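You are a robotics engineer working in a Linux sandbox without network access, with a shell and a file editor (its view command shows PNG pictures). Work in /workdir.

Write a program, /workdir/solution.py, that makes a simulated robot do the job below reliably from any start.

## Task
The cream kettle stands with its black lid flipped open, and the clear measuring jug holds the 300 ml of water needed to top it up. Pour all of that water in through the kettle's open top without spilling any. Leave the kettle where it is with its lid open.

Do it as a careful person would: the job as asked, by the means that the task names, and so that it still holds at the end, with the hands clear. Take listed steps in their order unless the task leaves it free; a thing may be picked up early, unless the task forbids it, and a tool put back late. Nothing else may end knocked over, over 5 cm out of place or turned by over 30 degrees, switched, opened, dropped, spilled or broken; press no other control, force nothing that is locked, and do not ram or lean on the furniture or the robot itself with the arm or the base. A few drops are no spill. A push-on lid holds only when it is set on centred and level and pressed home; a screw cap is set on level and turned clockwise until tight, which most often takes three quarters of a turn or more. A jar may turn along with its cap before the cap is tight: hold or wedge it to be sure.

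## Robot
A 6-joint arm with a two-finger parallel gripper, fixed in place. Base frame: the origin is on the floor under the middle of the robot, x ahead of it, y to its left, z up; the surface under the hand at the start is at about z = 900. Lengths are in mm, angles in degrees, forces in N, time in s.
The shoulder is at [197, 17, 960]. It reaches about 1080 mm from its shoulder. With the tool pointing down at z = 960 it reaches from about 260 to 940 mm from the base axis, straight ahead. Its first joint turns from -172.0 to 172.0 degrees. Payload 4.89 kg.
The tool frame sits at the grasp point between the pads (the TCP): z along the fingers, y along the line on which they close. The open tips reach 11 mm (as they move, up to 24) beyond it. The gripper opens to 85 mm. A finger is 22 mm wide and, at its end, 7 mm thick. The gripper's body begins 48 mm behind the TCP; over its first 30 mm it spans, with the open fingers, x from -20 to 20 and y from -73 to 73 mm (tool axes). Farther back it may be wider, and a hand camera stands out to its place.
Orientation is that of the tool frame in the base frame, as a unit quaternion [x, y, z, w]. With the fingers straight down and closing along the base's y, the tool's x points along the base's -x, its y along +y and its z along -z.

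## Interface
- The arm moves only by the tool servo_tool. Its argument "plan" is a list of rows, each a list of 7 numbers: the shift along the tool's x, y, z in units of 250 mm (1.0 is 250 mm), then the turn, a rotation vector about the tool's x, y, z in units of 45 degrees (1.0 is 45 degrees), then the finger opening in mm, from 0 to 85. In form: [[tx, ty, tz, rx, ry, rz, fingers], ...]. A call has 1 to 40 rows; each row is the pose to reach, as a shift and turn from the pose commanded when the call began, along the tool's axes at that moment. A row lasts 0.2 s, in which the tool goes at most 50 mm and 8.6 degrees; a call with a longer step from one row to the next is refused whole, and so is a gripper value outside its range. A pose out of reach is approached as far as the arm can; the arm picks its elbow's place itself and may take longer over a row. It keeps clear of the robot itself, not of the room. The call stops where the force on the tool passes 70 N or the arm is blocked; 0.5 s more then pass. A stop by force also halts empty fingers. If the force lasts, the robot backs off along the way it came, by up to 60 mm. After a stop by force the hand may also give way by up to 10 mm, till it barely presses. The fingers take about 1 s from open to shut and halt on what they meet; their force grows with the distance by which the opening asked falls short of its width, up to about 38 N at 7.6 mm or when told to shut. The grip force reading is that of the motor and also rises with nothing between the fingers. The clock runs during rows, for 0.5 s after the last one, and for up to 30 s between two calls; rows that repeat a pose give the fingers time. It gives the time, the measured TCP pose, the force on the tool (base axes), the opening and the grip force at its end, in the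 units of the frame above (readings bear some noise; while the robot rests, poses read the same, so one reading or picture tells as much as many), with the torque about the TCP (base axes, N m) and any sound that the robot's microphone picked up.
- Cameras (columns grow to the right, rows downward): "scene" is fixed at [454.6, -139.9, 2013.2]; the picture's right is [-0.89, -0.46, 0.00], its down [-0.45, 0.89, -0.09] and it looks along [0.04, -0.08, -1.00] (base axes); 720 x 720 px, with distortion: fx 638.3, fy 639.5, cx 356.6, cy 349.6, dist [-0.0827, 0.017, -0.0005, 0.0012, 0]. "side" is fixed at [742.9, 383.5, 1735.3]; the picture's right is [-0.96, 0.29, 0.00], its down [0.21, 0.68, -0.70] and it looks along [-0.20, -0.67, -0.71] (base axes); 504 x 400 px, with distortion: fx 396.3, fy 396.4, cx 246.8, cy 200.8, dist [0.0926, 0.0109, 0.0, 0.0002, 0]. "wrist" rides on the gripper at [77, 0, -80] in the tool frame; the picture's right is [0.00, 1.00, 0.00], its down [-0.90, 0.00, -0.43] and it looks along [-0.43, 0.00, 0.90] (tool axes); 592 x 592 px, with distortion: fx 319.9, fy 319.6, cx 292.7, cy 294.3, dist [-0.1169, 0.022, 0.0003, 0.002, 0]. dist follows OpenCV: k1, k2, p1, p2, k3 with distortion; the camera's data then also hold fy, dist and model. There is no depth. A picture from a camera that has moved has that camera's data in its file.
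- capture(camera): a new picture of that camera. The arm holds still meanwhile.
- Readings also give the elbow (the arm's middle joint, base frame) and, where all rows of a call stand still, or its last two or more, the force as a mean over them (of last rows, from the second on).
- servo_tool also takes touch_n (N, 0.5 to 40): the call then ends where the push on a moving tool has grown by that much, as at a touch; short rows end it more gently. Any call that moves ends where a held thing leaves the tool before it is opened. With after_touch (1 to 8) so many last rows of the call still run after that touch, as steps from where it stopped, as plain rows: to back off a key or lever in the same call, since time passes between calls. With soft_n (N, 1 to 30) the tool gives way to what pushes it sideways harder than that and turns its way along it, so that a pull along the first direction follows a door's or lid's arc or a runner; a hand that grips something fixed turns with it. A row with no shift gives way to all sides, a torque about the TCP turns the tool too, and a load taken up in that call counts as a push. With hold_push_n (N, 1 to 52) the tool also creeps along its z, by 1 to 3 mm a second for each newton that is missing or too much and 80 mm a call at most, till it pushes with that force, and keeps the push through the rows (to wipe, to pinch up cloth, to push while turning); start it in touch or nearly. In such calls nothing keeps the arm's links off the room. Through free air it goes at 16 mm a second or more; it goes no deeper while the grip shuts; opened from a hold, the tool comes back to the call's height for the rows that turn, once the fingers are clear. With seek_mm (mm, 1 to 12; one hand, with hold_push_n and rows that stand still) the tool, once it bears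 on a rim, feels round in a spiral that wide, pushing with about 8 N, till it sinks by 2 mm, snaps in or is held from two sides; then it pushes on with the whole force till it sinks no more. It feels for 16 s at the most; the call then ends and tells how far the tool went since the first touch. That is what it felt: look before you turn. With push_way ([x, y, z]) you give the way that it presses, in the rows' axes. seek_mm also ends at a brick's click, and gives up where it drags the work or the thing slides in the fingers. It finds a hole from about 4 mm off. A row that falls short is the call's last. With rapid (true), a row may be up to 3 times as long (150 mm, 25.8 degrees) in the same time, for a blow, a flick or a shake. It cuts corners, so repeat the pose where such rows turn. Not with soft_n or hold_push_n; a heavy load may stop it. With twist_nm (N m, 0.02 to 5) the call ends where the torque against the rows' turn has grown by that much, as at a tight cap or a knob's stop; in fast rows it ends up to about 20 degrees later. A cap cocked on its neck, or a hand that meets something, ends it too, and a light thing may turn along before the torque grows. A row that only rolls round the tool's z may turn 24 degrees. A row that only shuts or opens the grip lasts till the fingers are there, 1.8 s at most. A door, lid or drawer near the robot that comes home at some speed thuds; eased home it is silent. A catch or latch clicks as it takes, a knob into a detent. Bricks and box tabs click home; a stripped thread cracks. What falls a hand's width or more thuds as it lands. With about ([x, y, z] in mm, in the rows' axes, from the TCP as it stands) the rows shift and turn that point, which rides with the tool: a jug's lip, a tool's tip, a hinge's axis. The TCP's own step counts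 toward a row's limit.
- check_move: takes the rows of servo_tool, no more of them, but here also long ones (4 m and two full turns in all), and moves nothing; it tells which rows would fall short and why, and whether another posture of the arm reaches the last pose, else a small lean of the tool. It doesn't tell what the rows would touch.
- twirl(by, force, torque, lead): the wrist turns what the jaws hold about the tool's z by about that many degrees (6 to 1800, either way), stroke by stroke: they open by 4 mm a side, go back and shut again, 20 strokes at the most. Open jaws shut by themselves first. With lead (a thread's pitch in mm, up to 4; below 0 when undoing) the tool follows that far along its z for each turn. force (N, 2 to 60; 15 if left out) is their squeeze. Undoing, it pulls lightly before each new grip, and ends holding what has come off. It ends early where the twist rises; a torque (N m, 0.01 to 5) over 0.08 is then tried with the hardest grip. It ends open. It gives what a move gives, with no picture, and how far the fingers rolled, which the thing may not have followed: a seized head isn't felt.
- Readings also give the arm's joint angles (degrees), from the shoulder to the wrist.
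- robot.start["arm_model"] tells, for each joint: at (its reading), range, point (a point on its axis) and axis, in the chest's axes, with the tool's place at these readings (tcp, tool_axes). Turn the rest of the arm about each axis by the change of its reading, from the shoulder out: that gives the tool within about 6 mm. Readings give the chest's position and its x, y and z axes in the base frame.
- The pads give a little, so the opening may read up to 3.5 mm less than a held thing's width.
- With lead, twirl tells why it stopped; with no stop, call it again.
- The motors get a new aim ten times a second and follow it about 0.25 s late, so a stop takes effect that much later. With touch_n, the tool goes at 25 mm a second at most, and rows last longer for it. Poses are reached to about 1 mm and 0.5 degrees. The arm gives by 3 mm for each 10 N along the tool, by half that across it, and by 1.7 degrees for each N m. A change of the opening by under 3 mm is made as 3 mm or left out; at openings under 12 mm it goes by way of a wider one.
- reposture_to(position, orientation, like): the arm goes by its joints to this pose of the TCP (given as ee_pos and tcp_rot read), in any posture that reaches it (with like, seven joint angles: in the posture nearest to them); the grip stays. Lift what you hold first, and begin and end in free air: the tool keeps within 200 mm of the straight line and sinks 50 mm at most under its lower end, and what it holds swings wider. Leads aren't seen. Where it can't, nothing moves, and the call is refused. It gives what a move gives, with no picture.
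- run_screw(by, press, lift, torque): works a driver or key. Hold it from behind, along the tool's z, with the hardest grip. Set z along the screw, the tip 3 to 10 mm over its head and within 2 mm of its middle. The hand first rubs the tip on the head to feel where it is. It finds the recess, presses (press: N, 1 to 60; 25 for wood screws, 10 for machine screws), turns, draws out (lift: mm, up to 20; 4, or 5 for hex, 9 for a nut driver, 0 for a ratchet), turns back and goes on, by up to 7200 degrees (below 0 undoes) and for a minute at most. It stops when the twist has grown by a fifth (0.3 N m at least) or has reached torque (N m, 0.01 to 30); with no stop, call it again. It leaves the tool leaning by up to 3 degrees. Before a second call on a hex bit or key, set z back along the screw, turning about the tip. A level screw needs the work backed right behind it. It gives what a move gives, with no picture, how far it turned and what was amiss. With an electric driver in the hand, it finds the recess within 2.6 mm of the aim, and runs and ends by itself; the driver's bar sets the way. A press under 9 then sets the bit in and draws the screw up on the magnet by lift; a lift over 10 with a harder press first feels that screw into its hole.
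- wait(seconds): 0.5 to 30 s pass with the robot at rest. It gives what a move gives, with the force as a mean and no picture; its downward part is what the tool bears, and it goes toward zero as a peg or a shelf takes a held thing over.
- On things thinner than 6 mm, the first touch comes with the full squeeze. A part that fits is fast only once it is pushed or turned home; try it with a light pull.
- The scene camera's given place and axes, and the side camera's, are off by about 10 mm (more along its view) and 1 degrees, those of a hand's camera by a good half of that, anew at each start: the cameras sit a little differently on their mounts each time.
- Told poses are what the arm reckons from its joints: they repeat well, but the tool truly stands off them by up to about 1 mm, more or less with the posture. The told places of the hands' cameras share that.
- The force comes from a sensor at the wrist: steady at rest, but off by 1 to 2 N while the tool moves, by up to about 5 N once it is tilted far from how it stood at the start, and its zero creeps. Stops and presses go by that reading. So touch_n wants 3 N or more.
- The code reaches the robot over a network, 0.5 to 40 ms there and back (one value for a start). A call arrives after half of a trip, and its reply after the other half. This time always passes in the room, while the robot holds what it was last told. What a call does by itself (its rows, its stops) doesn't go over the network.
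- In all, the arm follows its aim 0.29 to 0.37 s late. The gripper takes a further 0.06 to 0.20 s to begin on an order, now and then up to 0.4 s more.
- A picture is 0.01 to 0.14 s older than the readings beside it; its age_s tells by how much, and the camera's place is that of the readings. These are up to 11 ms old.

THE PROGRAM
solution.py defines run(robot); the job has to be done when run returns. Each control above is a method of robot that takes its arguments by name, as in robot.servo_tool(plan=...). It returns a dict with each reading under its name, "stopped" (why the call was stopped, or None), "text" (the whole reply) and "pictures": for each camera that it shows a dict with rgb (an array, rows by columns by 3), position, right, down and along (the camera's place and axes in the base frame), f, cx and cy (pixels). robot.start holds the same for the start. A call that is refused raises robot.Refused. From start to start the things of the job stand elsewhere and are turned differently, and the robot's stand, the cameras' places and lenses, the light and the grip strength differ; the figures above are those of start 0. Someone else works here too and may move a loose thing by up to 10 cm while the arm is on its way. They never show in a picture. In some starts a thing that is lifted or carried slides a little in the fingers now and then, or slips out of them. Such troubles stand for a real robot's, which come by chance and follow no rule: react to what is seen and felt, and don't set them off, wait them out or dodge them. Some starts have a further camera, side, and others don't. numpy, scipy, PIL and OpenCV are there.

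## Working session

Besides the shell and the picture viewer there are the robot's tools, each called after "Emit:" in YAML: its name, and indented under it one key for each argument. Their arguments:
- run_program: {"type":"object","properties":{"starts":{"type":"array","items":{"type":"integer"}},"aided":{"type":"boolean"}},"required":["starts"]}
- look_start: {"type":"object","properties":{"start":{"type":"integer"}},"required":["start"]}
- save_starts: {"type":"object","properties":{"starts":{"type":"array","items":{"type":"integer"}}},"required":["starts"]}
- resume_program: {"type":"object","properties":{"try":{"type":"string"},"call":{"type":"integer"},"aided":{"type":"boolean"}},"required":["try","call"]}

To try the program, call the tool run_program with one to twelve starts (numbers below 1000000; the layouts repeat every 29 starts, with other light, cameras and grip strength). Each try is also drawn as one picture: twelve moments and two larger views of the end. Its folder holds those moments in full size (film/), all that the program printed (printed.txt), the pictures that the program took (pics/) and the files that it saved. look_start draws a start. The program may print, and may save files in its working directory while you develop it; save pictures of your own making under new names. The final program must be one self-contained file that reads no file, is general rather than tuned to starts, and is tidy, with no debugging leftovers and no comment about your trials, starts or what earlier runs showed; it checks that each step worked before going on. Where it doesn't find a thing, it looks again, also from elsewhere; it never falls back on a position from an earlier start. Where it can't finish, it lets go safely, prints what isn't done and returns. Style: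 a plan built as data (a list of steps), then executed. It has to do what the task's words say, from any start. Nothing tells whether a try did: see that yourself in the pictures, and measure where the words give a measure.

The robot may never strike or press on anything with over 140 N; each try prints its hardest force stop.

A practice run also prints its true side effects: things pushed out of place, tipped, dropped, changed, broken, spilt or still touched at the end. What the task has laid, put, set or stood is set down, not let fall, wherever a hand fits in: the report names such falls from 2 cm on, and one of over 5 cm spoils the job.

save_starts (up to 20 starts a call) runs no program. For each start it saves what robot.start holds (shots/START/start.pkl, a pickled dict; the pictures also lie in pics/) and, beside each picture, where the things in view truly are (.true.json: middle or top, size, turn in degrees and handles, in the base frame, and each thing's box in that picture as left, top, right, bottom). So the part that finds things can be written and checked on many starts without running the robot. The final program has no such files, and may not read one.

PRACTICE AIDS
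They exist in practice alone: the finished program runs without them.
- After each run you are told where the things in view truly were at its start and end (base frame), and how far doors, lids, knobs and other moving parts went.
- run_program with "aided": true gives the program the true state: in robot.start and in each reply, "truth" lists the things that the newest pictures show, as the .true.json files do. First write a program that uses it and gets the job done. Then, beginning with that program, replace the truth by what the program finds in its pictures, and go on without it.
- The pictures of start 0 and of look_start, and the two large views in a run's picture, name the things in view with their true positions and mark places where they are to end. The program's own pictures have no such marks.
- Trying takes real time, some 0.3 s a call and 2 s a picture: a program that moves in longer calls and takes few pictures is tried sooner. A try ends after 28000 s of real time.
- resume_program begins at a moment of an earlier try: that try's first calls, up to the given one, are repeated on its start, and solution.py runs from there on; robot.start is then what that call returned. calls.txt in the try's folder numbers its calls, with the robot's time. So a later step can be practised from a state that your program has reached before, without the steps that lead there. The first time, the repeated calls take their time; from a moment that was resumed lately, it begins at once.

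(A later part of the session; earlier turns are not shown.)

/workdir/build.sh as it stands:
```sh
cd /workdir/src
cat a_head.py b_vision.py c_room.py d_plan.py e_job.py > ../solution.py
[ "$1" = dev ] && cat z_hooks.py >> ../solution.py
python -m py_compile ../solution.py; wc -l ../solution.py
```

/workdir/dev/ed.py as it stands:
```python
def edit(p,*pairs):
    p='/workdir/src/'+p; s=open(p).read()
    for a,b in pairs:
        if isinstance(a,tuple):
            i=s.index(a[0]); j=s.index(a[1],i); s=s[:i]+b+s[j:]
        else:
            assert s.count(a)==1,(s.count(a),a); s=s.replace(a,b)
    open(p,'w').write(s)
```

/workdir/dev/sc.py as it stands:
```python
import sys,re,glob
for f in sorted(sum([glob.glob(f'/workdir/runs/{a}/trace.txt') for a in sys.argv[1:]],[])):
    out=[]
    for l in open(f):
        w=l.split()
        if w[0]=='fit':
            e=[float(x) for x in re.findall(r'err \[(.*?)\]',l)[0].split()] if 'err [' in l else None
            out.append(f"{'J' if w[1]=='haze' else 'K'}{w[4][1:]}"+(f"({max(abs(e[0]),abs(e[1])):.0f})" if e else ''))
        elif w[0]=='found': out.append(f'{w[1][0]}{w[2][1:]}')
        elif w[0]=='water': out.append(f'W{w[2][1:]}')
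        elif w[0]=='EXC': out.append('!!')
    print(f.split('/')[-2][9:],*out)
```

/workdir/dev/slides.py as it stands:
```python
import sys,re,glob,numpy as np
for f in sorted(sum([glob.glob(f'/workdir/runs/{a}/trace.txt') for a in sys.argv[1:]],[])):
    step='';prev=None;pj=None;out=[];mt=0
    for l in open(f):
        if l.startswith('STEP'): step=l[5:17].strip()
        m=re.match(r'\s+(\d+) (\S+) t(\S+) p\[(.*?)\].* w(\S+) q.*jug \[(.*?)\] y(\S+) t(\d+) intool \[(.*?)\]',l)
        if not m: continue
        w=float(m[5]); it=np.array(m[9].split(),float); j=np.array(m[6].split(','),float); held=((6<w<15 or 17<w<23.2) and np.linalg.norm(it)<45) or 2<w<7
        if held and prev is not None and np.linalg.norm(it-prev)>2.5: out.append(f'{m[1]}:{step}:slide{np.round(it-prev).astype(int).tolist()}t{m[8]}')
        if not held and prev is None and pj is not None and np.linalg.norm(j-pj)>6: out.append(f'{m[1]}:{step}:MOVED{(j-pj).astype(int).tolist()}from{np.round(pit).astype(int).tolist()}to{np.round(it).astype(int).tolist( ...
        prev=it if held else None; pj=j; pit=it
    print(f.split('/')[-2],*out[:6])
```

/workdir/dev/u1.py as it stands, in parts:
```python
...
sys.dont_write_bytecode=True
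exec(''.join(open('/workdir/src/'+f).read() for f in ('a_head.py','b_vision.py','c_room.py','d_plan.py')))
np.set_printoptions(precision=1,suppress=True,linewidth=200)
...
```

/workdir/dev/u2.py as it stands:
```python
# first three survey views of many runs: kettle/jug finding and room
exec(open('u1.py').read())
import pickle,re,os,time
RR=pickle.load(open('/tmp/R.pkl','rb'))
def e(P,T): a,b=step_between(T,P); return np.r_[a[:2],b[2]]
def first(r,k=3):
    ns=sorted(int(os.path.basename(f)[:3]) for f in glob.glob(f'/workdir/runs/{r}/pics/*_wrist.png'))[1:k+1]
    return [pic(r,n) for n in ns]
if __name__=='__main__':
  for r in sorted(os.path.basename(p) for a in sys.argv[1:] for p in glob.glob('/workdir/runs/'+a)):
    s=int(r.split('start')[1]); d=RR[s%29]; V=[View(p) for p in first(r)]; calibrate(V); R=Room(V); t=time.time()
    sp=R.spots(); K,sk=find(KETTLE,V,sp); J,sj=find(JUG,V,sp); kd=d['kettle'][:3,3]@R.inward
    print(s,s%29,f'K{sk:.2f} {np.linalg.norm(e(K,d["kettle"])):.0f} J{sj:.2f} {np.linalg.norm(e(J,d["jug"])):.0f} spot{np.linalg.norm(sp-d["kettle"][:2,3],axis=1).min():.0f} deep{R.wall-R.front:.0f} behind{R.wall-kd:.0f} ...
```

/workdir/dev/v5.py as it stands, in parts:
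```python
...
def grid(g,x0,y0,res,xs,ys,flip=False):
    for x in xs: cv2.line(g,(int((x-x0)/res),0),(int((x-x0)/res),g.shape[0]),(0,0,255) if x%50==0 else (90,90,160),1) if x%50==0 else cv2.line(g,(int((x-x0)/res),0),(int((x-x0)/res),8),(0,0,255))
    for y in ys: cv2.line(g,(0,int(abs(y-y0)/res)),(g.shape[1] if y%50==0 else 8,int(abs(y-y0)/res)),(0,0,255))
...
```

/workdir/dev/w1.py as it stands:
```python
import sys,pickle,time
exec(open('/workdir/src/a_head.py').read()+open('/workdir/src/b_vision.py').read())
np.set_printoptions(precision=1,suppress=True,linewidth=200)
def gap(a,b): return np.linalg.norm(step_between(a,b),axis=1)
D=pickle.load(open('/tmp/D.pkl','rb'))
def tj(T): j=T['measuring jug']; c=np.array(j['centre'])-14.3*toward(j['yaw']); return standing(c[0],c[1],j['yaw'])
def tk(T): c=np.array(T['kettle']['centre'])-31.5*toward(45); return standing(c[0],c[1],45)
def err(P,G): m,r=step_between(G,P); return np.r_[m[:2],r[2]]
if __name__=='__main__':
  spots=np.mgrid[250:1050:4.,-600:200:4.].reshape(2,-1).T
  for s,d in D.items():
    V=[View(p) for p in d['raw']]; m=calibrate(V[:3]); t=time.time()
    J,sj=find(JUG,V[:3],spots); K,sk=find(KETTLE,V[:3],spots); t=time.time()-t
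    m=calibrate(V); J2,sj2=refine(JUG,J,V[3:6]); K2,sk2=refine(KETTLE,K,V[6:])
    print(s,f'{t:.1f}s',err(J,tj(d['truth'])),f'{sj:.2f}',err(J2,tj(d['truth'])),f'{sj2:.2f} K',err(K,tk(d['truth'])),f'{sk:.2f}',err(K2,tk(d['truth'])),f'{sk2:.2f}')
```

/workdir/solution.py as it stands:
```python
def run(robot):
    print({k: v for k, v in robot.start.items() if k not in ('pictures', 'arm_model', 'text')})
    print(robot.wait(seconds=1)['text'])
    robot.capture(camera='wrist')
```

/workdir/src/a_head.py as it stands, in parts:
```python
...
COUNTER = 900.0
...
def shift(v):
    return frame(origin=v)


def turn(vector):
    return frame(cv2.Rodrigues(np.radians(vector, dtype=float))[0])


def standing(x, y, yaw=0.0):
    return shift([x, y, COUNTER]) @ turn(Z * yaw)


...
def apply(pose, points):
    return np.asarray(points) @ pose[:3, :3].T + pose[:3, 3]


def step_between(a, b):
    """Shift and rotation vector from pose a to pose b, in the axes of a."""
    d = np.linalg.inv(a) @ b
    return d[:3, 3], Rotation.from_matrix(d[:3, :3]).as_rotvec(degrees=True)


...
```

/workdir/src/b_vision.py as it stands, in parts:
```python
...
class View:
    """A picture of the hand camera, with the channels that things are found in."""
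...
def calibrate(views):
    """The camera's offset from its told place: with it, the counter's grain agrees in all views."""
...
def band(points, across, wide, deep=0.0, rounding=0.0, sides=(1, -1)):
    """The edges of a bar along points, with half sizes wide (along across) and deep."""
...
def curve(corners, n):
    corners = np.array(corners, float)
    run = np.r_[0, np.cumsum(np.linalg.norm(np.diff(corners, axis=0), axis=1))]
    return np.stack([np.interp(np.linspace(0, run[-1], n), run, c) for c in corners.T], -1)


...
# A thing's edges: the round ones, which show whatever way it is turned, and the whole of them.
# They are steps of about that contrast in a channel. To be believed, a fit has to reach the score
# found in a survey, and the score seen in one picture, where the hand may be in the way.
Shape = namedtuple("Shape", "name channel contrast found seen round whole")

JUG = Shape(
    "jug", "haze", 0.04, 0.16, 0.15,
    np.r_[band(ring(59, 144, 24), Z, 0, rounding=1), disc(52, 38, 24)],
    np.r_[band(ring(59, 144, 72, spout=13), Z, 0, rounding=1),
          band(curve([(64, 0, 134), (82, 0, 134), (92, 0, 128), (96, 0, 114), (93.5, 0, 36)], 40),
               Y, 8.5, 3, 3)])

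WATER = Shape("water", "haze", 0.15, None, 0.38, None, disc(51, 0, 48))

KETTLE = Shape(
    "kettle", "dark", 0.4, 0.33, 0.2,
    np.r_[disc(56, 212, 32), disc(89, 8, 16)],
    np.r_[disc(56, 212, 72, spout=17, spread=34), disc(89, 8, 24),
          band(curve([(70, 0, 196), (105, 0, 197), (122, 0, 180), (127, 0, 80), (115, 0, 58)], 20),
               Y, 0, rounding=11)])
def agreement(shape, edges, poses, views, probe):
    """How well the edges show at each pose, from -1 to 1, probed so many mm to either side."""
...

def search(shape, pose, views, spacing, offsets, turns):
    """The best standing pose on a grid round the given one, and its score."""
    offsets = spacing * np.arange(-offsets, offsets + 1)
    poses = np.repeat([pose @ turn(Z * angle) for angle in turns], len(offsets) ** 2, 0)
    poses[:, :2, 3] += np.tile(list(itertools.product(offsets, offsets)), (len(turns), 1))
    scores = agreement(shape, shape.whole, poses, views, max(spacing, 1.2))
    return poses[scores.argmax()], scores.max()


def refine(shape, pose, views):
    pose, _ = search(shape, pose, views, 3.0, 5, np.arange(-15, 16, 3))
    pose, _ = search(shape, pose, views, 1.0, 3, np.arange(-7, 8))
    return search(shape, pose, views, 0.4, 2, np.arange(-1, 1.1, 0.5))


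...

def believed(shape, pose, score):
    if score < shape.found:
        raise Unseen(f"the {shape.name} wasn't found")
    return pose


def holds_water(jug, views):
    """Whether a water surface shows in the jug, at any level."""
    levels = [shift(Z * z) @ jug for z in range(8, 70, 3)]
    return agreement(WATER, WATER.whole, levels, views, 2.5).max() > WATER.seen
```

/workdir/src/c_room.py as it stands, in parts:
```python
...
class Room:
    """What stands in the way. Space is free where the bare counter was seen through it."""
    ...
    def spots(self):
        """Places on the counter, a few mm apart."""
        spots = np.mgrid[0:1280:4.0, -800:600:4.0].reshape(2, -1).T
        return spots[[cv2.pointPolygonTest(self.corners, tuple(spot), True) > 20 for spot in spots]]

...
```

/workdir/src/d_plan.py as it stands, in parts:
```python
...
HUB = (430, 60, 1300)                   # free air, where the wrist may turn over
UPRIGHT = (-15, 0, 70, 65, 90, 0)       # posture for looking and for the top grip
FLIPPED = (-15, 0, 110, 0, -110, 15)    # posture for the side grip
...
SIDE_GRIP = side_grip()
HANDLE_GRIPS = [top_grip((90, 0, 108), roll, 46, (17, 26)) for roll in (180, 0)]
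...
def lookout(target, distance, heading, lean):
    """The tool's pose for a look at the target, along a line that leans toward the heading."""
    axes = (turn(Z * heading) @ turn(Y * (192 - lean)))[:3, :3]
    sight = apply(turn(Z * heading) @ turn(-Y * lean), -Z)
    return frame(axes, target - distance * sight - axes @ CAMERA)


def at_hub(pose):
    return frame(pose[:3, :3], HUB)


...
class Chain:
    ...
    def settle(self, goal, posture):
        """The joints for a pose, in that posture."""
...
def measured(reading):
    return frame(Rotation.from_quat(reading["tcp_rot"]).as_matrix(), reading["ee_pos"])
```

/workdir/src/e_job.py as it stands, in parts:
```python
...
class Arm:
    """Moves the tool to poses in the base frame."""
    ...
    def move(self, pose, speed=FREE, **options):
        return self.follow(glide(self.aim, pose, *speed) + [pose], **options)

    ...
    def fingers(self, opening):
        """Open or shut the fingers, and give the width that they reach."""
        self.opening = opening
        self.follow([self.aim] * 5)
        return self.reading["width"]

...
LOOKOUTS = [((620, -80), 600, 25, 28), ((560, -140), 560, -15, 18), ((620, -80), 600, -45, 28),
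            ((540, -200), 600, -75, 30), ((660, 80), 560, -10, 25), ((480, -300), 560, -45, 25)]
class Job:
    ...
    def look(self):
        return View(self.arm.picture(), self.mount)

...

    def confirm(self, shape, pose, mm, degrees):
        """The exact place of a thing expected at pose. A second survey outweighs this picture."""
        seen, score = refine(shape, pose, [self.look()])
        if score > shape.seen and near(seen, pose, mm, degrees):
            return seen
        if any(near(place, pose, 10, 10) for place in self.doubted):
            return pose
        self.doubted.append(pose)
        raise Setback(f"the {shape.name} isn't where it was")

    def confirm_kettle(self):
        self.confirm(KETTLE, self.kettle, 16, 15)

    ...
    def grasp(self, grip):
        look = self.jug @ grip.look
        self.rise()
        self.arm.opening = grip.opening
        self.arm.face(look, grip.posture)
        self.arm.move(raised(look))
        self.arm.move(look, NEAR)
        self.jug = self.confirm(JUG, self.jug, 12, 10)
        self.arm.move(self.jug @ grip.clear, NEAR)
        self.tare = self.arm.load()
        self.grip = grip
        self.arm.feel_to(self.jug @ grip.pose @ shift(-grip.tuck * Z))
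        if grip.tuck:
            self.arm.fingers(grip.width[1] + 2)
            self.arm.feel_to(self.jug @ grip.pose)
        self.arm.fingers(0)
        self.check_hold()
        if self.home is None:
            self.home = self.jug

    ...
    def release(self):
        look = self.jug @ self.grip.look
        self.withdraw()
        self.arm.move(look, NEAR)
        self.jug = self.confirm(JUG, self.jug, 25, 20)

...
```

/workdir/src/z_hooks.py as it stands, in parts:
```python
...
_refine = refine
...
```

```bash
cd /workdir && cp -r src src_v3 && cd dev && python - <<'E'
from ed import edit
edit('b_vision.py',
(('def search(shape','def believed'),'''def grid(pose, spacing, offsets, turns):
    """Standing poses round the given one."""
    offsets = spacing * np.arange(-offsets, offsets + 1)
    poses = np.repeat([pose @ turn(Z * angle) for angle in turns], len(offsets) ** 2, 0)
    poses[:, :2, 3] += np.tile(list(itertools.product(offsets, offsets)), (len(turns), 1))
    return poses


def refine(shape, expected, views, pull=0.0):
    """The best pose near the expected one, and its score. Each mm away from it costs pull."""
    middle_and_handle = np.transpose([(0, 0, 0, 1), (90, 0, 0, 1)])

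    def best(poses, probe):
        scores = agreement(shape, shape.whole, poses, views, probe)
        away = np.linalg.norm((poses - expected) @ middle_and_handle, axis=1).sum(1)
        i = np.argmax(scores - pull * away)
        return poses[i], scores[i]

    rough, _ = best(grid(expected, 3.0, 5, np.arange(-15, 16, 3)), 3.0)
    finer = np.concatenate([grid(pose, 1.0, 3, np.arange(-7, 8)) for pose in (expected, rough)])
    return best(grid(best(finer, 1.2)[0], 0.4, 2, np.arange(-1, 1.1, 0.5)), 1.2)


def find(shape, views, spots):
    """The best standing pose at any of the spots, and its score."""
    poses = np.tile(standing(0, 0), (len(spots), 1, 1))
    poses[:, :2, 3] = spots
    scores, likely = agreement(shape, shape.round, poses, views, 4), []
    for _ in range(4):
        best = scores.argmax()
        scores[np.linalg.norm(spots - spots[best], axis=1) < 20] = -1
        likely.extend(grid(poses[best], 3.0, 2, np.arange(0, 360, 6)))
    return refine(shape, likely[agreement(shape, shape.whole, likely, views, 3.0).argmax()], views)


'''),
('''          band(curve([(64, 0, 134), (82, 0, 134), (92, 0, 128), (96, 0, 114), (93.5, 0, 36)], 40),
               Y, 8.5, 3, 3)])
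''','''          band(np.r_[curve([(64, 0, 134), (82, 0, 134), (92, 0, 128)], 20),
                     curve([(94, 0, 121), (96, 0, 114), (93.5, 0, 36)], 28)], Y, 8.5, 3, 3)])
'''))
edit('e_job.py',
('seen, score = refine(shape, pose, [self.look()])','seen, score = refine(shape, pose, [self.look()], pull=0.003)'),
('''        self.jug = self.confirm(JUG, self.jug, 12, 10)
''','''        seen = self.confirm(JUG, self.jug, 12, 10)
        if grip is SIDE_GRIP:
            # From the side, a picture tells only where the handle lies across the fingers.
            across = step_between(self.jug @ grip.pose, seen @ grip.pose)[0][1]
            seen = self.jug @ shift(across * X)
        self.jug = seen
'''))
edit('z_hooks.py',('def refine(shape, pose, views):\n    p, s = _refine(shape, pose, views)','def refine(shape, pose, views, **k):\n    p, s = _refine(shape, pose, views, **k)'))
E
cat > u3.py <<'E'
exec(open('u2.py').read().split("if __name__")[0])
for r in sorted(os.path.basename(p) for a in sys.argv[1:] for p in glob.glob('/workdir/runs/'+a)):
    s=int(r.split('start')[1]); d=RR[s%29]; A=[View(p) for p in first(r,5)]; V=A[:3]; calibrate(V); R=Room(V); sp=R.spots()
    J,sj=find(JUG,V,sp); F,sf=find(JUG,V,sp[np.linalg.norm(sp-d['jug'][:2,3],axis=1)>60]); G,sg=find(KETTLE,V,sp[np.linalg.norm(sp-d['kettle'][:2,3],axis=1)>60])
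    calibrate(A); J2,s2=refine(JUG,J,A[3:]); h=apply(np.linalg.inv(d['jug'])@J2,[93,0,0])-[93,0,0]
    print(s,f'J{sj:.2f} false{sf:.2f} Kfalse{sg:.2f} close{s2:.2f} h{h[0]:.0f},{h[1]:.0f} yaw{e(J2,d["jug"])[2]:.0f}',flush=True)
E
export OMP_NUM_THREADS=1; (timeout 570 python u3.py '018*' '019_start24[0-5]' > /tmp/a.txt &  timeout 570 python u3.py '019_start24[6-9]' '019_start25*' '020*' > /tmp/b.txt; wait); paste /tmp/a.txt /tmp/b.txt; cat x2.py
```

```text
200 J0.30 false0.10 Kfalse0.19 close0.34 h-1,1 yaw-0	246 J0.32 false0.08 Kfalse0.21 close0.36 h-0,-1 yaw-0
201 J0.32 false0.10 Kfalse0.16 close0.37 h-2,-0 yaw-0	247 J0.30 false0.09 Kfalse0.18 close0.40 h-2,1 yaw-1
202 J0.30 false0.09 Kfalse0.22 close0.32 h-1,0 yaw0	248 J0.26 false0.11 Kfalse0.21 close0.36 h-0,0 yaw-1
203 J0.33 false0.10 Kfalse0.21 close0.39 h0,-1 yaw0	249 J0.28 false0.08 Kfalse0.20 close0.34 h2,1 yaw1
204 J0.33 false0.08 Kfalse0.20 close0.38 h-1,1 yaw1	250 J0.37 false0.11 Kfalse0.22 close0.40 h-2,-0 yaw-0
205 J0.32 false0.12 Kfalse0.20 close0.37 h0,-0 yaw-0	251 J0.41 false0.09 Kfalse0.18 close0.38 h1,-1 yaw0
206 J0.29 false0.12 Kfalse0.22 close0.34 h-1,3 yaw2	252 J0.32 false0.10 Kfalse0.18 close0.34 h-1,-2 yaw1
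207 J0.34 false0.10 Kfalse0.24 close0.36 h-1,-0 yaw0	253 J0.34 false0.10 Kfalse0.22 close0.32 h-1,-1 yaw-1
208 J0.27 false0.11 Kfalse0.20 close0.31 h-1,0 yaw-1	254 J0.24 false0.11 Kfalse0.20 close0.26 h-3,-1 yaw0
209 J0.32 false0.14 Kfalse0.21 close0.29 h-2,-1 yaw-0	255 J0.31 false0.10 Kfalse0.22 close0.38 h-2,1 yaw0
210 J0.27 false0.10 Kfalse0.24 close0.39 h-2,2 yaw-0	256 J0.25 false0.11 Kfalse0.21 close0.36 h-1,-1 yaw-2
211 J0.32 false0.11 Kfalse0.18 close0.37 h-4,0 yaw0	257 J0.31 false0.10 Kfalse0.20 close0.40 h0,1 yaw0
240 J0.33 false0.11 Kfalse0.19 close0.40 h-2,1 yaw0	258 J0.28 false0.09 Kfalse0.14 close0.30 h1,-0 yaw-0
241 J0.29 false0.10 Kfalse0.18 close0.32 h1,0 yaw1	259 J0.30 false0.12 Kfalse0.17 close0.36 h-2,-0 yaw-0
242 J0.31 false0.11 Kfalse0.18 close0.33 h-1,3 yaw1	260 J0.29 false0.09 Kfalse0.21 close0.30 h-2,-0 yaw-1
243 J0.34 false0.13 Kfalse0.19 close0.31 h0,1 yaw-1	261 J0.31 false0.09 Kfalse0.19 close0.38 h-1,-2 yaw0
244 J0.32 false0.08 Kfalse0.20 close0.39 h-1,1 yaw-0	262 J0.31 false0.11 Kfalse0.19 close0.36 h0,2 yaw-1
245 J0.32 false0.12 Kfalse0.24 close0.31 h1,3 yaw1	263 J0.30 false0.11 Kfalse0.20 close0.36 h-2,-2 yaw-0
# how often would a displaced thing be accepted by the one-picture check?
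exec(open('w1.py').read().split("if __name__")[0])
import glob
rng=np.random.default_rng(0); res={}
for f in sorted(glob.glob('../runs/015*/log.pkl')):
    L=pickle.load(open(f,'rb'))
    for l in L:
        for ch,p0,p,s,cam in l.get('fits',[])[:1]:
            if l['step'][:4] not in ('brin','take','swiv'): continue
            v=View(l['pic']); v.pose=cam; sh=JUG if ch=='haze' else KETTLE
            for d in (25,35,50,70,95):
                H=p@shift(toward(rng.uniform(0,360))*d); P,sc=refine(sh,H,[v]); g=gap(P,H)
                res.setdefault(l['step'][:4],[]).append([d,sc,*g,s])
for k,v in res.items():
    v=np.array(v); near=(v[:,2]<(16 if k=='brin' else 12))&(v[:,3]<(99 if k=='brin' else 10))
    print(k,len(v),'true min',v[:,4].min().round(2),'near:',[(int(a),round(b,2)) for a,b in sorted(v[near][:,:2].tolist(),key=lambda x:-x[1])[:8]])
```

```bash
cd /workdir/dev && python - <<'E'
from ed import edit
edit('b_vision.py',('0.04, 0.16, 0.15,','0.04, 0.18, 0.15,'))
s=open('x2.py').read()
s=s.replace("refine(sh,H,[v])","refine(sh,H,[v],0.003)").replace("'../runs/015*/log.pkl'","'../runs/'+sys.argv[1]+'/log.pkl'").replace("for d in (25,35,50,70,95):","s=refine(sh,p,[v],0.003)[1]\n            for d in (20,30,50,70,95):").replace("(v[:,3]<(99 if","(v[:,3]<(15 if")
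open('x2.py','w').write(s)
E
export OMP_NUM_THREADS=1; (timeout 570 python x2.py '015*' > /tmp/a.txt & timeout 570 python x2.py '016*' > /tmp/b.txt; wait); cat /tmp/a.txt /tmp/b.txt
```

```text
swiv 190 true min 0.29 near: [(20, 0.22), (20, 0.18), (20, 0.17), (20, 0.17), (20, 0.16), (20, 0.16), (20, 0.15), (20, 0.15)]
take 60 true min 0.23 near: [(30, 0.17), (50, 0.15), (50, 0.13), (50, 0.12), (50, 0.12), (50, 0.11), (30, 0.1), (95, 0.1)]
brin 60 true min 0.26 near: [(30, 0.16), (30, 0.16), (30, 0.12), (30, 0.1), (95, 0.09), (30, 0.09), (50, 0.09), (50, 0.08)]
swiv 240 true min 0.24 near: [(20, 0.24), (20, 0.19), (20, 0.18), (20, 0.18), (20, 0.17), (30, 0.17), (20, 0.17), (20, 0.16)]
take 75 true min 0.25 near: [(70, 0.19), (95, 0.19), (30, 0.14), (70, 0.13), (30, 0.13), (50, 0.12), (30, 0.12), (95, 0.12)]
brin 60 true min 0.28 near: [(30, 0.14), (30, 0.1), (30, 0.1), (50, 0.09), (50, 0.08), (30, 0.08), (50, 0.08), (30, 0.08)]
```

```bash
cd /workdir/dev && python - <<'E'
from ed import edit
edit('b_vision.py',
('''# They are steps of about that contrast in a channel. To be believed, a fit has to reach the score
# found in a survey, and the score seen in one picture, where the hand may be in the way.
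Shape = namedtuple("Shape", "name channel contrast found seen round whole")
''','''# They are steps of about that contrast in a channel; a find that scores under least isn't believed.
Shape = namedtuple("Shape", "name channel contrast least round whole")
'''),
('0.04, 0.18, 0.15,','0.04, 0.18,'),('0.15, None, 0.38, None','0.15, 0.38, None'),('0.4, 0.33, 0.2,','0.4, 0.33,'),
('shape.found:','shape.least:'),('WATER.seen','WATER.least'))
edit('e_job.py',
('def confirm(self, shape, pose, mm, degrees):','def confirm(self, shape, pose, least, mm, degrees):'),
('score > shape.seen and','score > least and'),
('self.confirm(KETTLE, self.kettle, 16, 15)','self.confirm(KETTLE, self.kettle, least=0.2, mm=16, degrees=15)'),
('self.confirm(JUG, self.jug, 12, 10)','self.confirm(JUG, self.jug, least=0.19, mm=12, degrees=10)'),
('self.confirm(JUG, self.jug, 25, 20)','self.confirm(JUG, self.jug, least=0.14, mm=25, degrees=20)'))
E
cd /workdir && sh build.sh dev && rm -rf __pycache__
```

```text
1013 ../solution.py
```

Emit:
run_program:
  starts: [254,260,242,264,265,266,267,268]
  aided: true

```text
start 254: the program ran to its end; ended at 322 s after 101 calls; force stops 0; side effects: none; picture: runs/022_start254/film.png
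truly, at the start (base frame, mm): measuring jug middle [681.0, -208.0, 972.0], turned 135.0 degrees; kettle middle [846.0, -307.0, 1014.0], turned 45.0 degrees
truly, at the end (base frame, mm): measuring jug middle [684.0, -208.0, 972.0], turned 135.0 degrees; kettle middle [846.0, -307.0, 1014.0], turned 45.0 degrees
truly, parts that move: kettle lid turns from 0 (shut) to 82 (open) degrees: 82 at the start, 81.8 to 82 on the way, 81.8 at the end; toaster lever slides from 0 (shut) to 76 (open) mm: -0 at the start, -0 to -0 on the way, -0 at the end; toaster browning dial turns from 0 (shut) to 250 (open) degrees: 100 at the start, 100 to 100 on the way, 100 at the end; toaster cancel button slides from 0 (shut) to 2 (open) mm: -0 at the start, -0 to -0 on the way, -0 at the end; kettle switch turns from 0 (shut) to 14 (open) degrees: 0 at the start, 0 to 0 on the way, 0 at the end; microwave timer dial turns from 0 (shut) to 300 (open) degrees: 0 at the start, 0 to 0 on the way, 0 at the end; microwave power dial turns from 0 (shut) to 180 (open) degrees: 180 at the start, 180 to 180 on the way, 180 at the end
Done: the water is in the kettle.

start 260: the program ran to its end; ended at 306 s after 97 calls; force stops 0; side effects: none; picture: runs/022_start260/film.png
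truly, at the start (base frame, mm): measuring jug middle [670.0, 3.0, 972.0], turned 133.0 degrees; kettle middle [809.0, -252.0, 1014.0], turned 45.0 degrees; mug middle [406.0, -274.0, 947.0], turned -140.0 degrees; mug middle [313.0, -366.0, 947.0], turned -165.0 degrees; mug middle [497.0, -182.0, 947.0], turned -115.0 degrees
truly, at the end (base frame, mm): measuring jug middle [670.0, 4.0, 972.0], turned 133.0 degrees; kettle middle [809.0, -252.0, 1014.0], turned 45.0 degrees; mug middle [497.0, -182.0, 947.0], turned -115.0 degrees
truly, parts that move: kettle lid turns from 0 (shut) to 82 (open) degrees: 82 at the start, 81.8 to 82 on the way, 81.8 at the end; toaster browning dial turns from 0 (shut) to 250 (open) degrees: 100 at the start, 100 to 100 on the way, 100 at the end; toaster lever slides from 0 (shut) to 76 (open) mm: -0 at the start, -0 to -0 on the way, -0 at the end; toaster cancel button slides from 0 (shut) to 2 (open) mm: -0 at the start, -0 to -0 on the way, -0 at the end; kettle switch turns from 0 (shut) to 14 (open) degrees: 0 at the start, 0 to 0 on the way, 0 at the end
Done: the water is in the kettle.

start 242: the program ran to its end; ended at 317 s after 99 calls; force stops 0; side effects: none; picture: runs/022_start242/film.png
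truly, at the start (base frame, mm): measuring jug middle [657.0, -30.0, 972.0], turned 59.0 degrees; kettle middle [797.0, -187.0, 1014.0], turned 45.0 degrees; mug middle [485.0, -117.0, 947.0], turned -115.0 degrees
truly, at the end (base frame, mm): measuring jug middle [653.0, -31.0, 972.0], turned 57.0 degrees; kettle middle [796.0, -187.0, 1014.0], turned 45.0 degrees; mug middle [485.0, -117.0, 947.0], turned -115.0 degrees; mug middle [393.0, -209.0, 947.0], turned -140.0 degrees
truly, parts that move: kettle lid turns from 0 (shut) to 82 (open) degrees: 82 at the start, 81.8 to 82 on the way, 81.8 at the end; toaster lever slides from 0 (shut) to 76 (open) mm: -0 at the start, -0 to -0 on the way, -0 at the end; toaster browning dial turns from 0 (shut) to 250 (open) degrees: 100 at the start, 100 to 100 on the way, 100 at the end; toaster cancel button slides from 0 (shut) to 2 (open) mm: -0 at the start, -0 to -0 on the way, -0 at the end; kettle switch turns from 0 (shut) to 14 (open) degrees: 0 at the start, 0 to 0 on the way, 0 at the end; microwave timer dial turns from 0 (shut) to 300 (open) degrees: 0 at the start, 0 to 0 on the way, 0 at the end; microwave power dial turns from 0 (shut) to 180 (open) degrees: 180 at the start, 180 to 180 on the way, 180 at the end
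Done: the water is in the kettle.

start 264: the program ran to its end; ended at 305 s after 99 calls; force stops 0; side effects: none; picture: runs/022_start264/film.png
truly, at the start (base frame, mm): measuring jug middle [691.0, -51.0, 972.0], turned -35.0 degrees; kettle middle [845.0, -235.0, 1014.0], turned 45.0 degrees; mug middle [533.0, -166.0, 947.0], turned -115.0 degrees; mug middle [441.0, -257.0, 947.0], turned -140.0 degrees
truly, at the end (base frame, mm): measuring jug middle [691.0, -49.0, 972.0], turned -34.0 degrees; kettle middle [845.0, -235.0, 1014.0], turned 45.0 degrees; mug middle [533.0, -166.0, 947.0], turned -115.0 degrees
truly, parts that move: kettle lid turns from 0 (shut) to 82 (open) degrees: 82 at the start, 81.8 to 82 on the way, 81.8 at the end; toaster browning dial turns from 0 (shut) to 250 (open) degrees: 100 at the start, 100 to 100 on the way, 100 at the end; toaster lever slides from 0 (shut) to 76 (open) mm: -0 at the start, -0 to -0 on the way, -0 at the end; toaster cancel button slides from 0 (shut) to 2 (open) mm: -0 at the start, -0 to -0 on the way, -0 at the end; kettle switch turns from 0 (shut) to 14 (open) degrees: 0 at the start, 0 to 0 on the way, 0 at the end
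Done: the water is in the kettle.

start 265: the program ran to its end; ended at 322 s after 113 calls; force stops 0; side effects: none; picture: runs/022_start265/film.png
truly, at the start (base frame, mm): measuring jug middle [647.0, 20.0, 972.0], turned -114.0 degrees; kettle middle [851.0, -241.0, 1014.0], turned 45.0 degrees; mug middle [355.0, -355.0, 947.0], turned -165.0 degrees; mug middle [447.0, -263.0, 947.0], turned -140.0 degrees
truly, at the end (base frame, mm): measuring jug middle [646.0, 18.0, 972.0], turned -114.0 degrees; kettle middle [851.0, -241.0, 1014.0], turned 45.0 degrees; mug middle [538.0, -170.0, 947.0], turned -115.0 degrees
truly, parts that move: kettle lid turns from 0 (shut) to 82 (open) degrees: 82 at the start, 81.8 to 82 on the way, 81.8 at the end; toaster browning dial turns from 0 (shut) to 250 (open) degrees: 100 at the start, 100 to 100 on the way, 100 at the end; toaster cancel button slides from 0 (shut) to 2 (open) mm: -0 at the start, -0 to -0 on the way, -0 at the end; toaster lever slides from 0 (shut) to 76 (open) mm: -0 at the start, -0 to -0 on the way, -0 at the end
Couldn't swivel the jug back: it found no way there; nothing moved.
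Done: the water is in the kettle.

start 266: the program ran to its end; ended at 287 s after 99 calls; force stops 0; side effects: none; picture: runs/022_start266/film.png
truly, at the start (base frame, mm): measuring jug middle [669.0, -49.0, 972.0], turned -65.0 degrees; kettle middle [823.0, -213.0, 1014.0], turned 45.0 degrees; mug middle [418.0, -234.0, 947.0], turned -140.0 degrees; mug middle [511.0, -143.0, 947.0], turned -115.0 degrees; mug middle [327.0, -326.0, 947.0], turned -165.0 degrees
truly, at the end (base frame, mm): measuring jug middle [667.0, -47.0, 972.0], turned -66.0 degrees; kettle middle [823.0, -213.0, 1014.0], turned 45.0 degrees; mug middle [511.0, -143.0, 947.0], turned -115.0 degrees
truly, parts that move: kettle lid turns from 0 (shut) to 82 (open) degrees: 82 at the start, 81.8 to 82 on the way, 81.8 at the end; toaster browning dial turns from 0 (shut) to 250 (open) degrees: 100 at the start, 100 to 100 on the way, 100 at the end; toaster lever slides from 0 (shut) to 76 (open) mm: -0 at the start, -0 to -0 on the way, -0 at the end; toaster cancel button slides from 0 (shut) to 2 (open) mm: -0 at the start, -0 to -0 on the way, -0 at the end; kettle switch turns from 0 (shut) to 14 (open) degrees: 0 at the start, 0 to 0 on the way, 0 at the end
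Done: the water is in the kettle.

start 267: the program ran to its end; ended at 265 s after 93 calls; force stops 0; side effects: none; picture: runs/022_start267/film.png
truly, at the start (base frame, mm): measuring jug middle [603.0, -57.0, 972.0], turned -135.0 degrees; kettle middle [811.0, -271.0, 1014.0], turned 45.0 degrees; bag of sugar middle [663.0, -414.0, 1569.0], turned 51.0 degrees
truly, at the end (base frame, mm): measuring jug middle [602.0, -56.0, 972.0], turned -134.0 degrees; kettle middle [811.0, -271.0, 1014.0], turned 45.0 degrees; mug middle [499.0, -202.0, 947.0], turned -115.0 degrees
truly, parts that move: kettle lid turns from 0 (shut) to 82 (open) degrees: 82 at the start, 81.8 to 82 on the way, 81.8 at the end; toaster browning dial turns from 0 (shut) to 250 (open) degrees: 100 at the start, 100 to 100 on the way, 100 at the end; toaster lever slides from 0 (shut) to 76 (open) mm: -0 at the start, -0 to -0 on the way, -0 at the end; toaster cancel button slides from 0 (shut) to 2 (open) mm: -0 at the start, -0 to -0 on the way, -0 at the end; kettle switch turns from 0 (shut) to 14 (open) degrees: 0 at the start, 0 to 0 on the way, 0 at the end
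Done: the water is in the kettle.

start 268: the program ran to its end; ended at 223 s after 77 calls; force stops 0; side effects: none; picture: runs/022_start268/film.png
truly, at the start (base frame, mm): measuring jug middle [685.0, 66.0, 972.0], turned -106.0 degrees; kettle middle [873.0, -188.0, 1014.0], turned 45.0 degrees; mug middle [376.0, -302.0, 947.0], turned -165.0 degrees; mug middle [469.0, -210.0, 947.0], turned -140.0 degrees; mug middle [561.0, -118.0, 947.0], turned -115.0 degrees
truly, at the end (base frame, mm): measuring jug middle [678.0, 70.0, 972.0], turned -115.0 degrees; kettle middle [873.0, -188.0, 1014.0], turned 45.0 degrees; mug middle [561.0, -118.0, 947.0], turned -115.0 degrees; mug middle [469.0, -210.0, 947.0], turned -140.0 degrees
truly, parts that move: kettle lid turns from 0 (shut) to 82 (open) degrees: 82 at the start, 81.8 to 82 on the way, 81.8 at the end; toaster browning dial turns from 0 (shut) to 250 (open) degrees: 100 at the start, 100 to 100 on the way, 100 at the end; toaster lever slides from 0 (shut) to 76 (open) mm: -0 at the start, -0 to -0 on the way, -0 at the end; toaster cancel button slides from 0 (shut) to 2 (open) mm: -0 at the start, -0 to -0 on the way, -0 at the end; kettle switch turns from 0 (shut) to 14 (open) degrees: 0 at the start, 0 to 0 on the way, 0 at the end; microwave power dial turns from 0 (shut) to 180 (open) degrees: 180 at the start, 180 to 180 on the way, 180 at the end
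Done: the water is in the kettle.
```

```bash
cd /workdir && python dev/sc.py '022*'; python dev/slides.py '022*'; grep -B5 -A5 EXC runs/022_start265/trace.txt | cut -c1-150; grep -h repos runs/022*/trace.txt | sed -E 's/.* t([0-9.]+) .*q(\[[^]]*\]).*/\2/' | sort | uniq -c | sort -rn | head -40; grep -E "STEP|repos" runs/022_start265/trace.txt | cut -c1-140
```

```text
242 k.49 j.30 J.32(1) j.32 k.51 J.24(2) J.29(3) J.32(0) K.25(5) K.25(5) J.34(1) W.14 J.28(2) J.24(2)
254 k.53 j.23 J.36(2) j.36 k.53 J.33(3) J.31(2) J.32(0) K.28(1) K.29(1) J.32(2) W.10 J.32(2) J.31(2)
260 k.56 j.28 J.30(2) j.30 k.57 J.35(2) J.31(2) J.30(2) K.35(1) K.36(1) J.32(1) W.15 J.29(2) J.37(3)
264 k.55 j.31 J.35(1) j.35 k.56 J.40(2) J.33(0) J.28(1) K.28(2) K.31(2) J.29(3) W.17 J.35(0) J.46(1)
265 k.52 j.30 J.32(2) j.32 k.54 J.36(2) J.43(1) J.30(0) K.31(2) K.31(3) J.24(15) W.15 !! k.54 j.33 J.32(3) j.32 k.54 W.13 J.36(3) J.35(2)
266 k.54 j.28 J.37(1) j.37 k.54 J.39(2) J.47(1) J.25(2) K.33(2) K.33(2) J.23(1) W.14 J.48(2) J.43(2)
267 k.55 j.33 J.33(2) j.33 k.55 J.45(2) J.40(1) J.32(1) K.33(0) K.34(1) J.33(1) W.14 J.39(1) J.45(2)
268 k.50 j.28 J.43(1) j.43 k.51 J.41(1) J.45(1) J.29(3) K.33(2) K.33(1) J.28(4) W.10
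022_start242 43:take the jug:slide[0, 0, -7]t0
022_start254 46:bring the ju:slide[0, 0, -6]t4
022_start260 41:take the jug:slide[0, 0, -8]t0
022_start264 41:take the jug:slide[0, 0, -7]t0 43:lift the jug:slide[-5, 1, 0]t3 51:pour the wat:slide[1, 0, -3]t62 57:pour the wat:slide[-1, 0, -3]t72
022_start265 40:take the jug:slide[0, 0, -6]t0 51:pour the wat:slide[0, -1, -6]t72 55:pour the wat:slide[5, 0, -2]t88
022_start266 41:take the jug:slide[0, 0, -7]t0 42:take the jug:slide[0, 3, 0]t0
022_start267 40:take the jug:slide[0, 0, -6]t0
022_start268 48:pour the wat:slide[-1, 0, -4]t38
STEP see that the jug is empty
  water 1 0.15
STEP swivel the jug back
  78 servo15 t230.8 p[597.7, -26.6, 1149.6] F[-0.2, 0.8, 1.6] M[-0.09, 0.3, -0.03] w24.0 q[-28.  -8. 104. -21. -67. -12.] jug [667.0, 54.0, 972.0] y-9
  79 servo12 t233.8 p[428.7, 64.3, 1297.7] F[0.3, -0.1, 2.3] M[-0.02, 0.4, 0.09] w46.0 q[-28. -30.  96. -51. -67. -12.] jug [667.0, 54.0, 972.0] y-91.
EXC Refused('it found no way there; nothing moved')
STEP take the hand clear
  80 servo2 t234.9 p[428.8, 64.3, 1297.7] F[0.0, -0.1, 2.3] M[-0.02, 0.4, 0.1] w46.0 q[-28. -30.  96. -51. -67. -12.] jug [667.0, 54.0, 972.0] y-91.0 
  81 servo2 t235.9 p[428.8, 64.3, 1297.7] F[0.2, -0.2, 2.2] M[-0.01, 0.39, 0.1] w46.0 q[-28. -30.  96. -51. -67. -12.] jug [667.0, 54.0, 972.0] y-91.0
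STEP find the jug and the kettle
  82 servo2 t237.6 p[428.8, 64.3, 1297.7] F[0.4, 0.2, 2.5] M[-0.03, 0.45, 0.05] w84.8 q[-28. -30.  96. -51. -67. -12.] jug [667.0, 54.0, 972.0] y-91.0
      6 [-20. -24.  89.  77.  79. -44.]
      2 [-19. -24.  89.  77.  79. -43.]
      2 [-12. -14.  78.  64.  90. 123.]
      1 [-30. -30.  96. -52. -65. -13.]
      1 [-20. -24.  89.  77.  79. -43.]
      1 [-12. -14.  79.  64.  90.  94.]
      1 [-12. -14.  79.  64.  90.  53.]
      1 [-12. -14.  78.  65.  90. 102.]
      1 [-12. -14.  78.  64.  90. 114.]
      1 [-12. -14.  78.  64.  90. 108.]
      1 [-12. -14.  78.  64.  90. 102.]
      1 [-12. -14.  78.  64.  90. -78.]
      1 [-12. -14.  78.  64.  90. -75.]
      1 [-12. -14.  78.  64.  90. -73.]
      1 [-12. -14.  78.  64.  90.  80.]
      1 [-12. -14.  78.  64.  90.  36.]
      1 [-12. -14.  78.  64.  90.  33.]
      1 [-12. -14.  78.  64.  90.  23.]
      1 [   9.  -17.   89.  -48. -123.   18.]
      1 [   8.  -18.   89.  -48. -121.   16.]
      1 [   8.  -17.   89.  -48. -122.   17.]
      1 [   8.  -17.   89.  -48. -121.   16.]
      1 [   7.  -18.   90.  -47. -119.   15.]
      1 [   7.  -18.   89.  -48. -119.   15.]
      1 [   6.  -19.   90.  -47. -117.   13.]
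STEP find the jug and the kettle
  2 repos0 t5.3 p[429.8, 60.5, 1300.0] F[0.0, 0.7, 0.8] M[-0.14, 0.04, -0.01] w85.2 q[-20. -24.  89.  77.  79. -44.] jug [647.0, 20.0, 972.0
STEP swivel the jug's handle within reach
  16 repos0 t49.3 p[430.4, 60.2, 1299.9] F[0.1, 0.2, 0.2] M[-0.03, 0.03, 0.02] w46.4 q[-12. -14.  78.  65.  90. 102.] jug [647.0, 20.0, 972.
STEP take the jug by its handle
  32 repos0 t93.2 p[429.6, 59.9, 1299.6] F[0.5, 1.9, 2.3] M[-0.15, 0.42, -0.18] w24.4 q[-30. -30.  96. -52. -65. -13.] jug [680.0, 49.0, 972
STEP lift the jug
STEP bring the jug to the kettle
STEP pour the water into the kettle
STEP set the jug down
STEP see that the jug is empty
STEP swivel the jug back
STEP take the hand clear
STEP find the jug and the kettle
  83 repos0 t241.5 p[430.1, 59.7, 1300.6] F[-0.2, -0.3, 0.1] M[0.01, -0.01, 0.03] w84.8 q[-20. -24.  89.  77.  79. -44.] jug [667.0, 54.0, 9
STEP swivel the jug back
  97 repos0 t283.2 p[429.9, 59.8, 1299.9] F[-0.5, 0.1, 0.1] M[-0.01, -0.06, 0.01] w46.0 q[-12. -14.  78.  64.  90.  80.] jug [667.0, 54.0, 9
STEP take the hand clear
```

```bash
cd /workdir && cat src/a_head.py src/b_vision.py src/c_room.py src/d_plan.py src/e_job.py > solution.py && cat >> solution.py <<'E'


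def run(robot):
    arm = Arm(robot)
    look0 = lookout(np.r_[LOOKOUTS[0][0], COUNTER], *LOOKOUTS[0][1:])

    def rep(pose, posture):
        joints = arm.chain.settle(at_hub(pose), posture)
        like = np.zeros(7); like[arm.chain.real] = posture if joints is None else joints
        arm.reading = robot.reposture_to(position=list(HUB), orientation=Rotation.from_matrix(pose[:3, :3]).as_quat().tolist(), like=like.tolist())
        arm.aim = measured(arm.reading)

    def go(pose, posture):
        for i, d in enumerate(((0, 0, 0), (0, 0, 80), (80, 0, 0), (0, -80, 0), (0, 0, -60))):
            try:
                if i: arm.move(shift(d) @ at_hub(arm.aim))
                rep(pose, posture); return str(i)
            except (robot.Refused, Setback) as e:
                pass
        arm.move(at_hub(arm.aim))
        return 'X'

    for yaw in (-135, -115, -90, -45):
        side = standing(600, 0, yaw) @ SIDE_GRIP.look
        out = []
        for top in [look0] + [standing(600, 0, a) @ HANDLE_GRIPS[0].look for a in range(-150, 151, 50)]:
            a = go(top, UPRIGHT); b = go(side, FLIPPED); c = go(top, UPRIGHT)
            out.append(f"{b}{c}({arm.reading['joint angles'][-1]:.0f})")
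        print(yaw, *out)
E
```

```text
(no output)
```

Emit:
run_program:
  starts: [265]
  aided: true

```text
start 265: the program ran to its end; ended at 358 s after 96 calls; force stops 0; side effects: none; picture: runs/023_start265/film.png
truly, at the start (base frame, mm): measuring jug middle [647.0, 20.0, 972.0], turned -114.0 degrees; kettle middle [851.0, -241.0, 1014.0], turned 45.0 degrees; mug middle [355.0, -355.0, 947.0], turned -165.0 degrees; mug middle [447.0, -263.0, 947.0], turned -140.0 degrees
truly, at the end (base frame, mm): measuring jug middle [647.0, 20.0, 972.0], turned -114.0 degrees; kettle middle [851.0, -241.0, 1014.0], turned 45.0 degrees; mug middle [538.0, -170.0, 947.0], turned -115.0 degrees
-135 00(-43) 00(138) 00(88) 00(38) 00(-12) 00(-62) 00(-112) 00(-162)
-115 00(-44) 00(138) 00(88) 00(38) 00(-12) 00(-62) 00(-112) 00(-162)
-90 00(-43) 00(138) 00(88) 00(38) 00(-12) 00(-62) 00(-112) 00(-162)
-45 00(-44) 00(138) 00(88) 00(38) 00(-12) 00(-62) 00(-112) 00(-162)
```

```bash
cd /workdir && sed -n 78,81p runs/022_start265/calls.txt; python - <<'E'
s=open('/workdir/solution.py').read()
i=s.index("    for yaw in (-135, -115, -90, -45):")
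s=s[:i]+'''    print(arm.reading['joint angles'])
    top = standing(600, 0, -90) @ HANDLE_GRIPS[0].look
    side = arm.aim
    print(arm.chain.settle(at_hub(top), UPRIGHT), go(top, UPRIGHT), arm.reading['joint angles'])
    for a in (-95, -92, -88, -85, -80, -100):
        b = go(side, FLIPPED); arm.move(shift([168, -90, -150]) @ arm.aim); arm.move(at_hub(arm.aim)); q = arm.reading['joint angles']
        print(a, b, q, go(standing(600, 0, a) @ HANDLE_GRIPS[0].look, UPRIGHT))
'''
open('/workdir/solution.py','w').write(s)
E
```

```text
78 230.8 s servo_tool
79 233.8 s servo_tool
80 234.9 s servo_tool
81 235.9 s servo_tool
```

Emit:
resume_program:
  try: "022_start265"
  call: 79

```text
start 265: the program ran to its end; ended at 322 s after 25 calls; force stops 0; side effects: none; picture: runs/024_start265/film.png
truly, at the start (base frame, mm): measuring jug middle [647.0, 20.0, 972.0], turned -114.0 degrees; kettle middle [851.0, -241.0, 1014.0], turned 45.0 degrees; mug middle [355.0, -355.0, 947.0], turned -165.0 degrees; mug middle [447.0, -263.0, 947.0], turned -140.0 degrees
truly, at the end (base frame, mm): measuring jug middle [667.0, 54.0, 972.0], turned -91.0 degrees; kettle middle [851.0, -241.0, 1014.0], turned 45.0 degrees; mug middle [538.0, -170.0, 947.0], turned -115.0 degrees
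truly, parts that move: kettle lid turns from 0 (shut) to 82 (open) degrees: 82 at the start, 81.8 to 82 on the way, 81.8 at the end; toaster browning dial turns from 0 (shut) to 250 (open) degrees: 100 at the start, 100 to 100 on the way, 100 at the end; toaster cancel button slides from 0 (shut) to 2 (open) mm: -0 at the start, -0 to -0 on the way, -0 at the end; toaster lever slides from 0 (shut) to 76 (open) mm: -0 at the start, -0 to -0 on the way, -0 at the end
[-27.8, -30.3, 0.0, 96.1, -51.2, -67.0, -11.7]
None 0 [-11.8, -14.0, 0.0, 78.4, 64.3, 90.0, 78.2]
-95 0 [-29.0, -30.0, 0.0, 95.5, -51.9, -66.1, -12.4] 0
-92 0 [-29.4, -30.1, 0.0, 95.6, -52.0, -65.7, -12.5] 0
-88 0 [-29.5, -30.1, 0.0, 95.6, -51.9, -65.6, -12.7] 0
-85 0 [-29.4, -30.2, 0.0, 95.6, -52.0, -65.7, -12.6] 0
-80 0 [-29.7, -30.2, 0.0, 95.6, -52.0, -65.3, -12.6] 0
-100 0 [-29.5, -30.1, 0.0, 95.5, -52.1, -65.6, -12.6] 0
```

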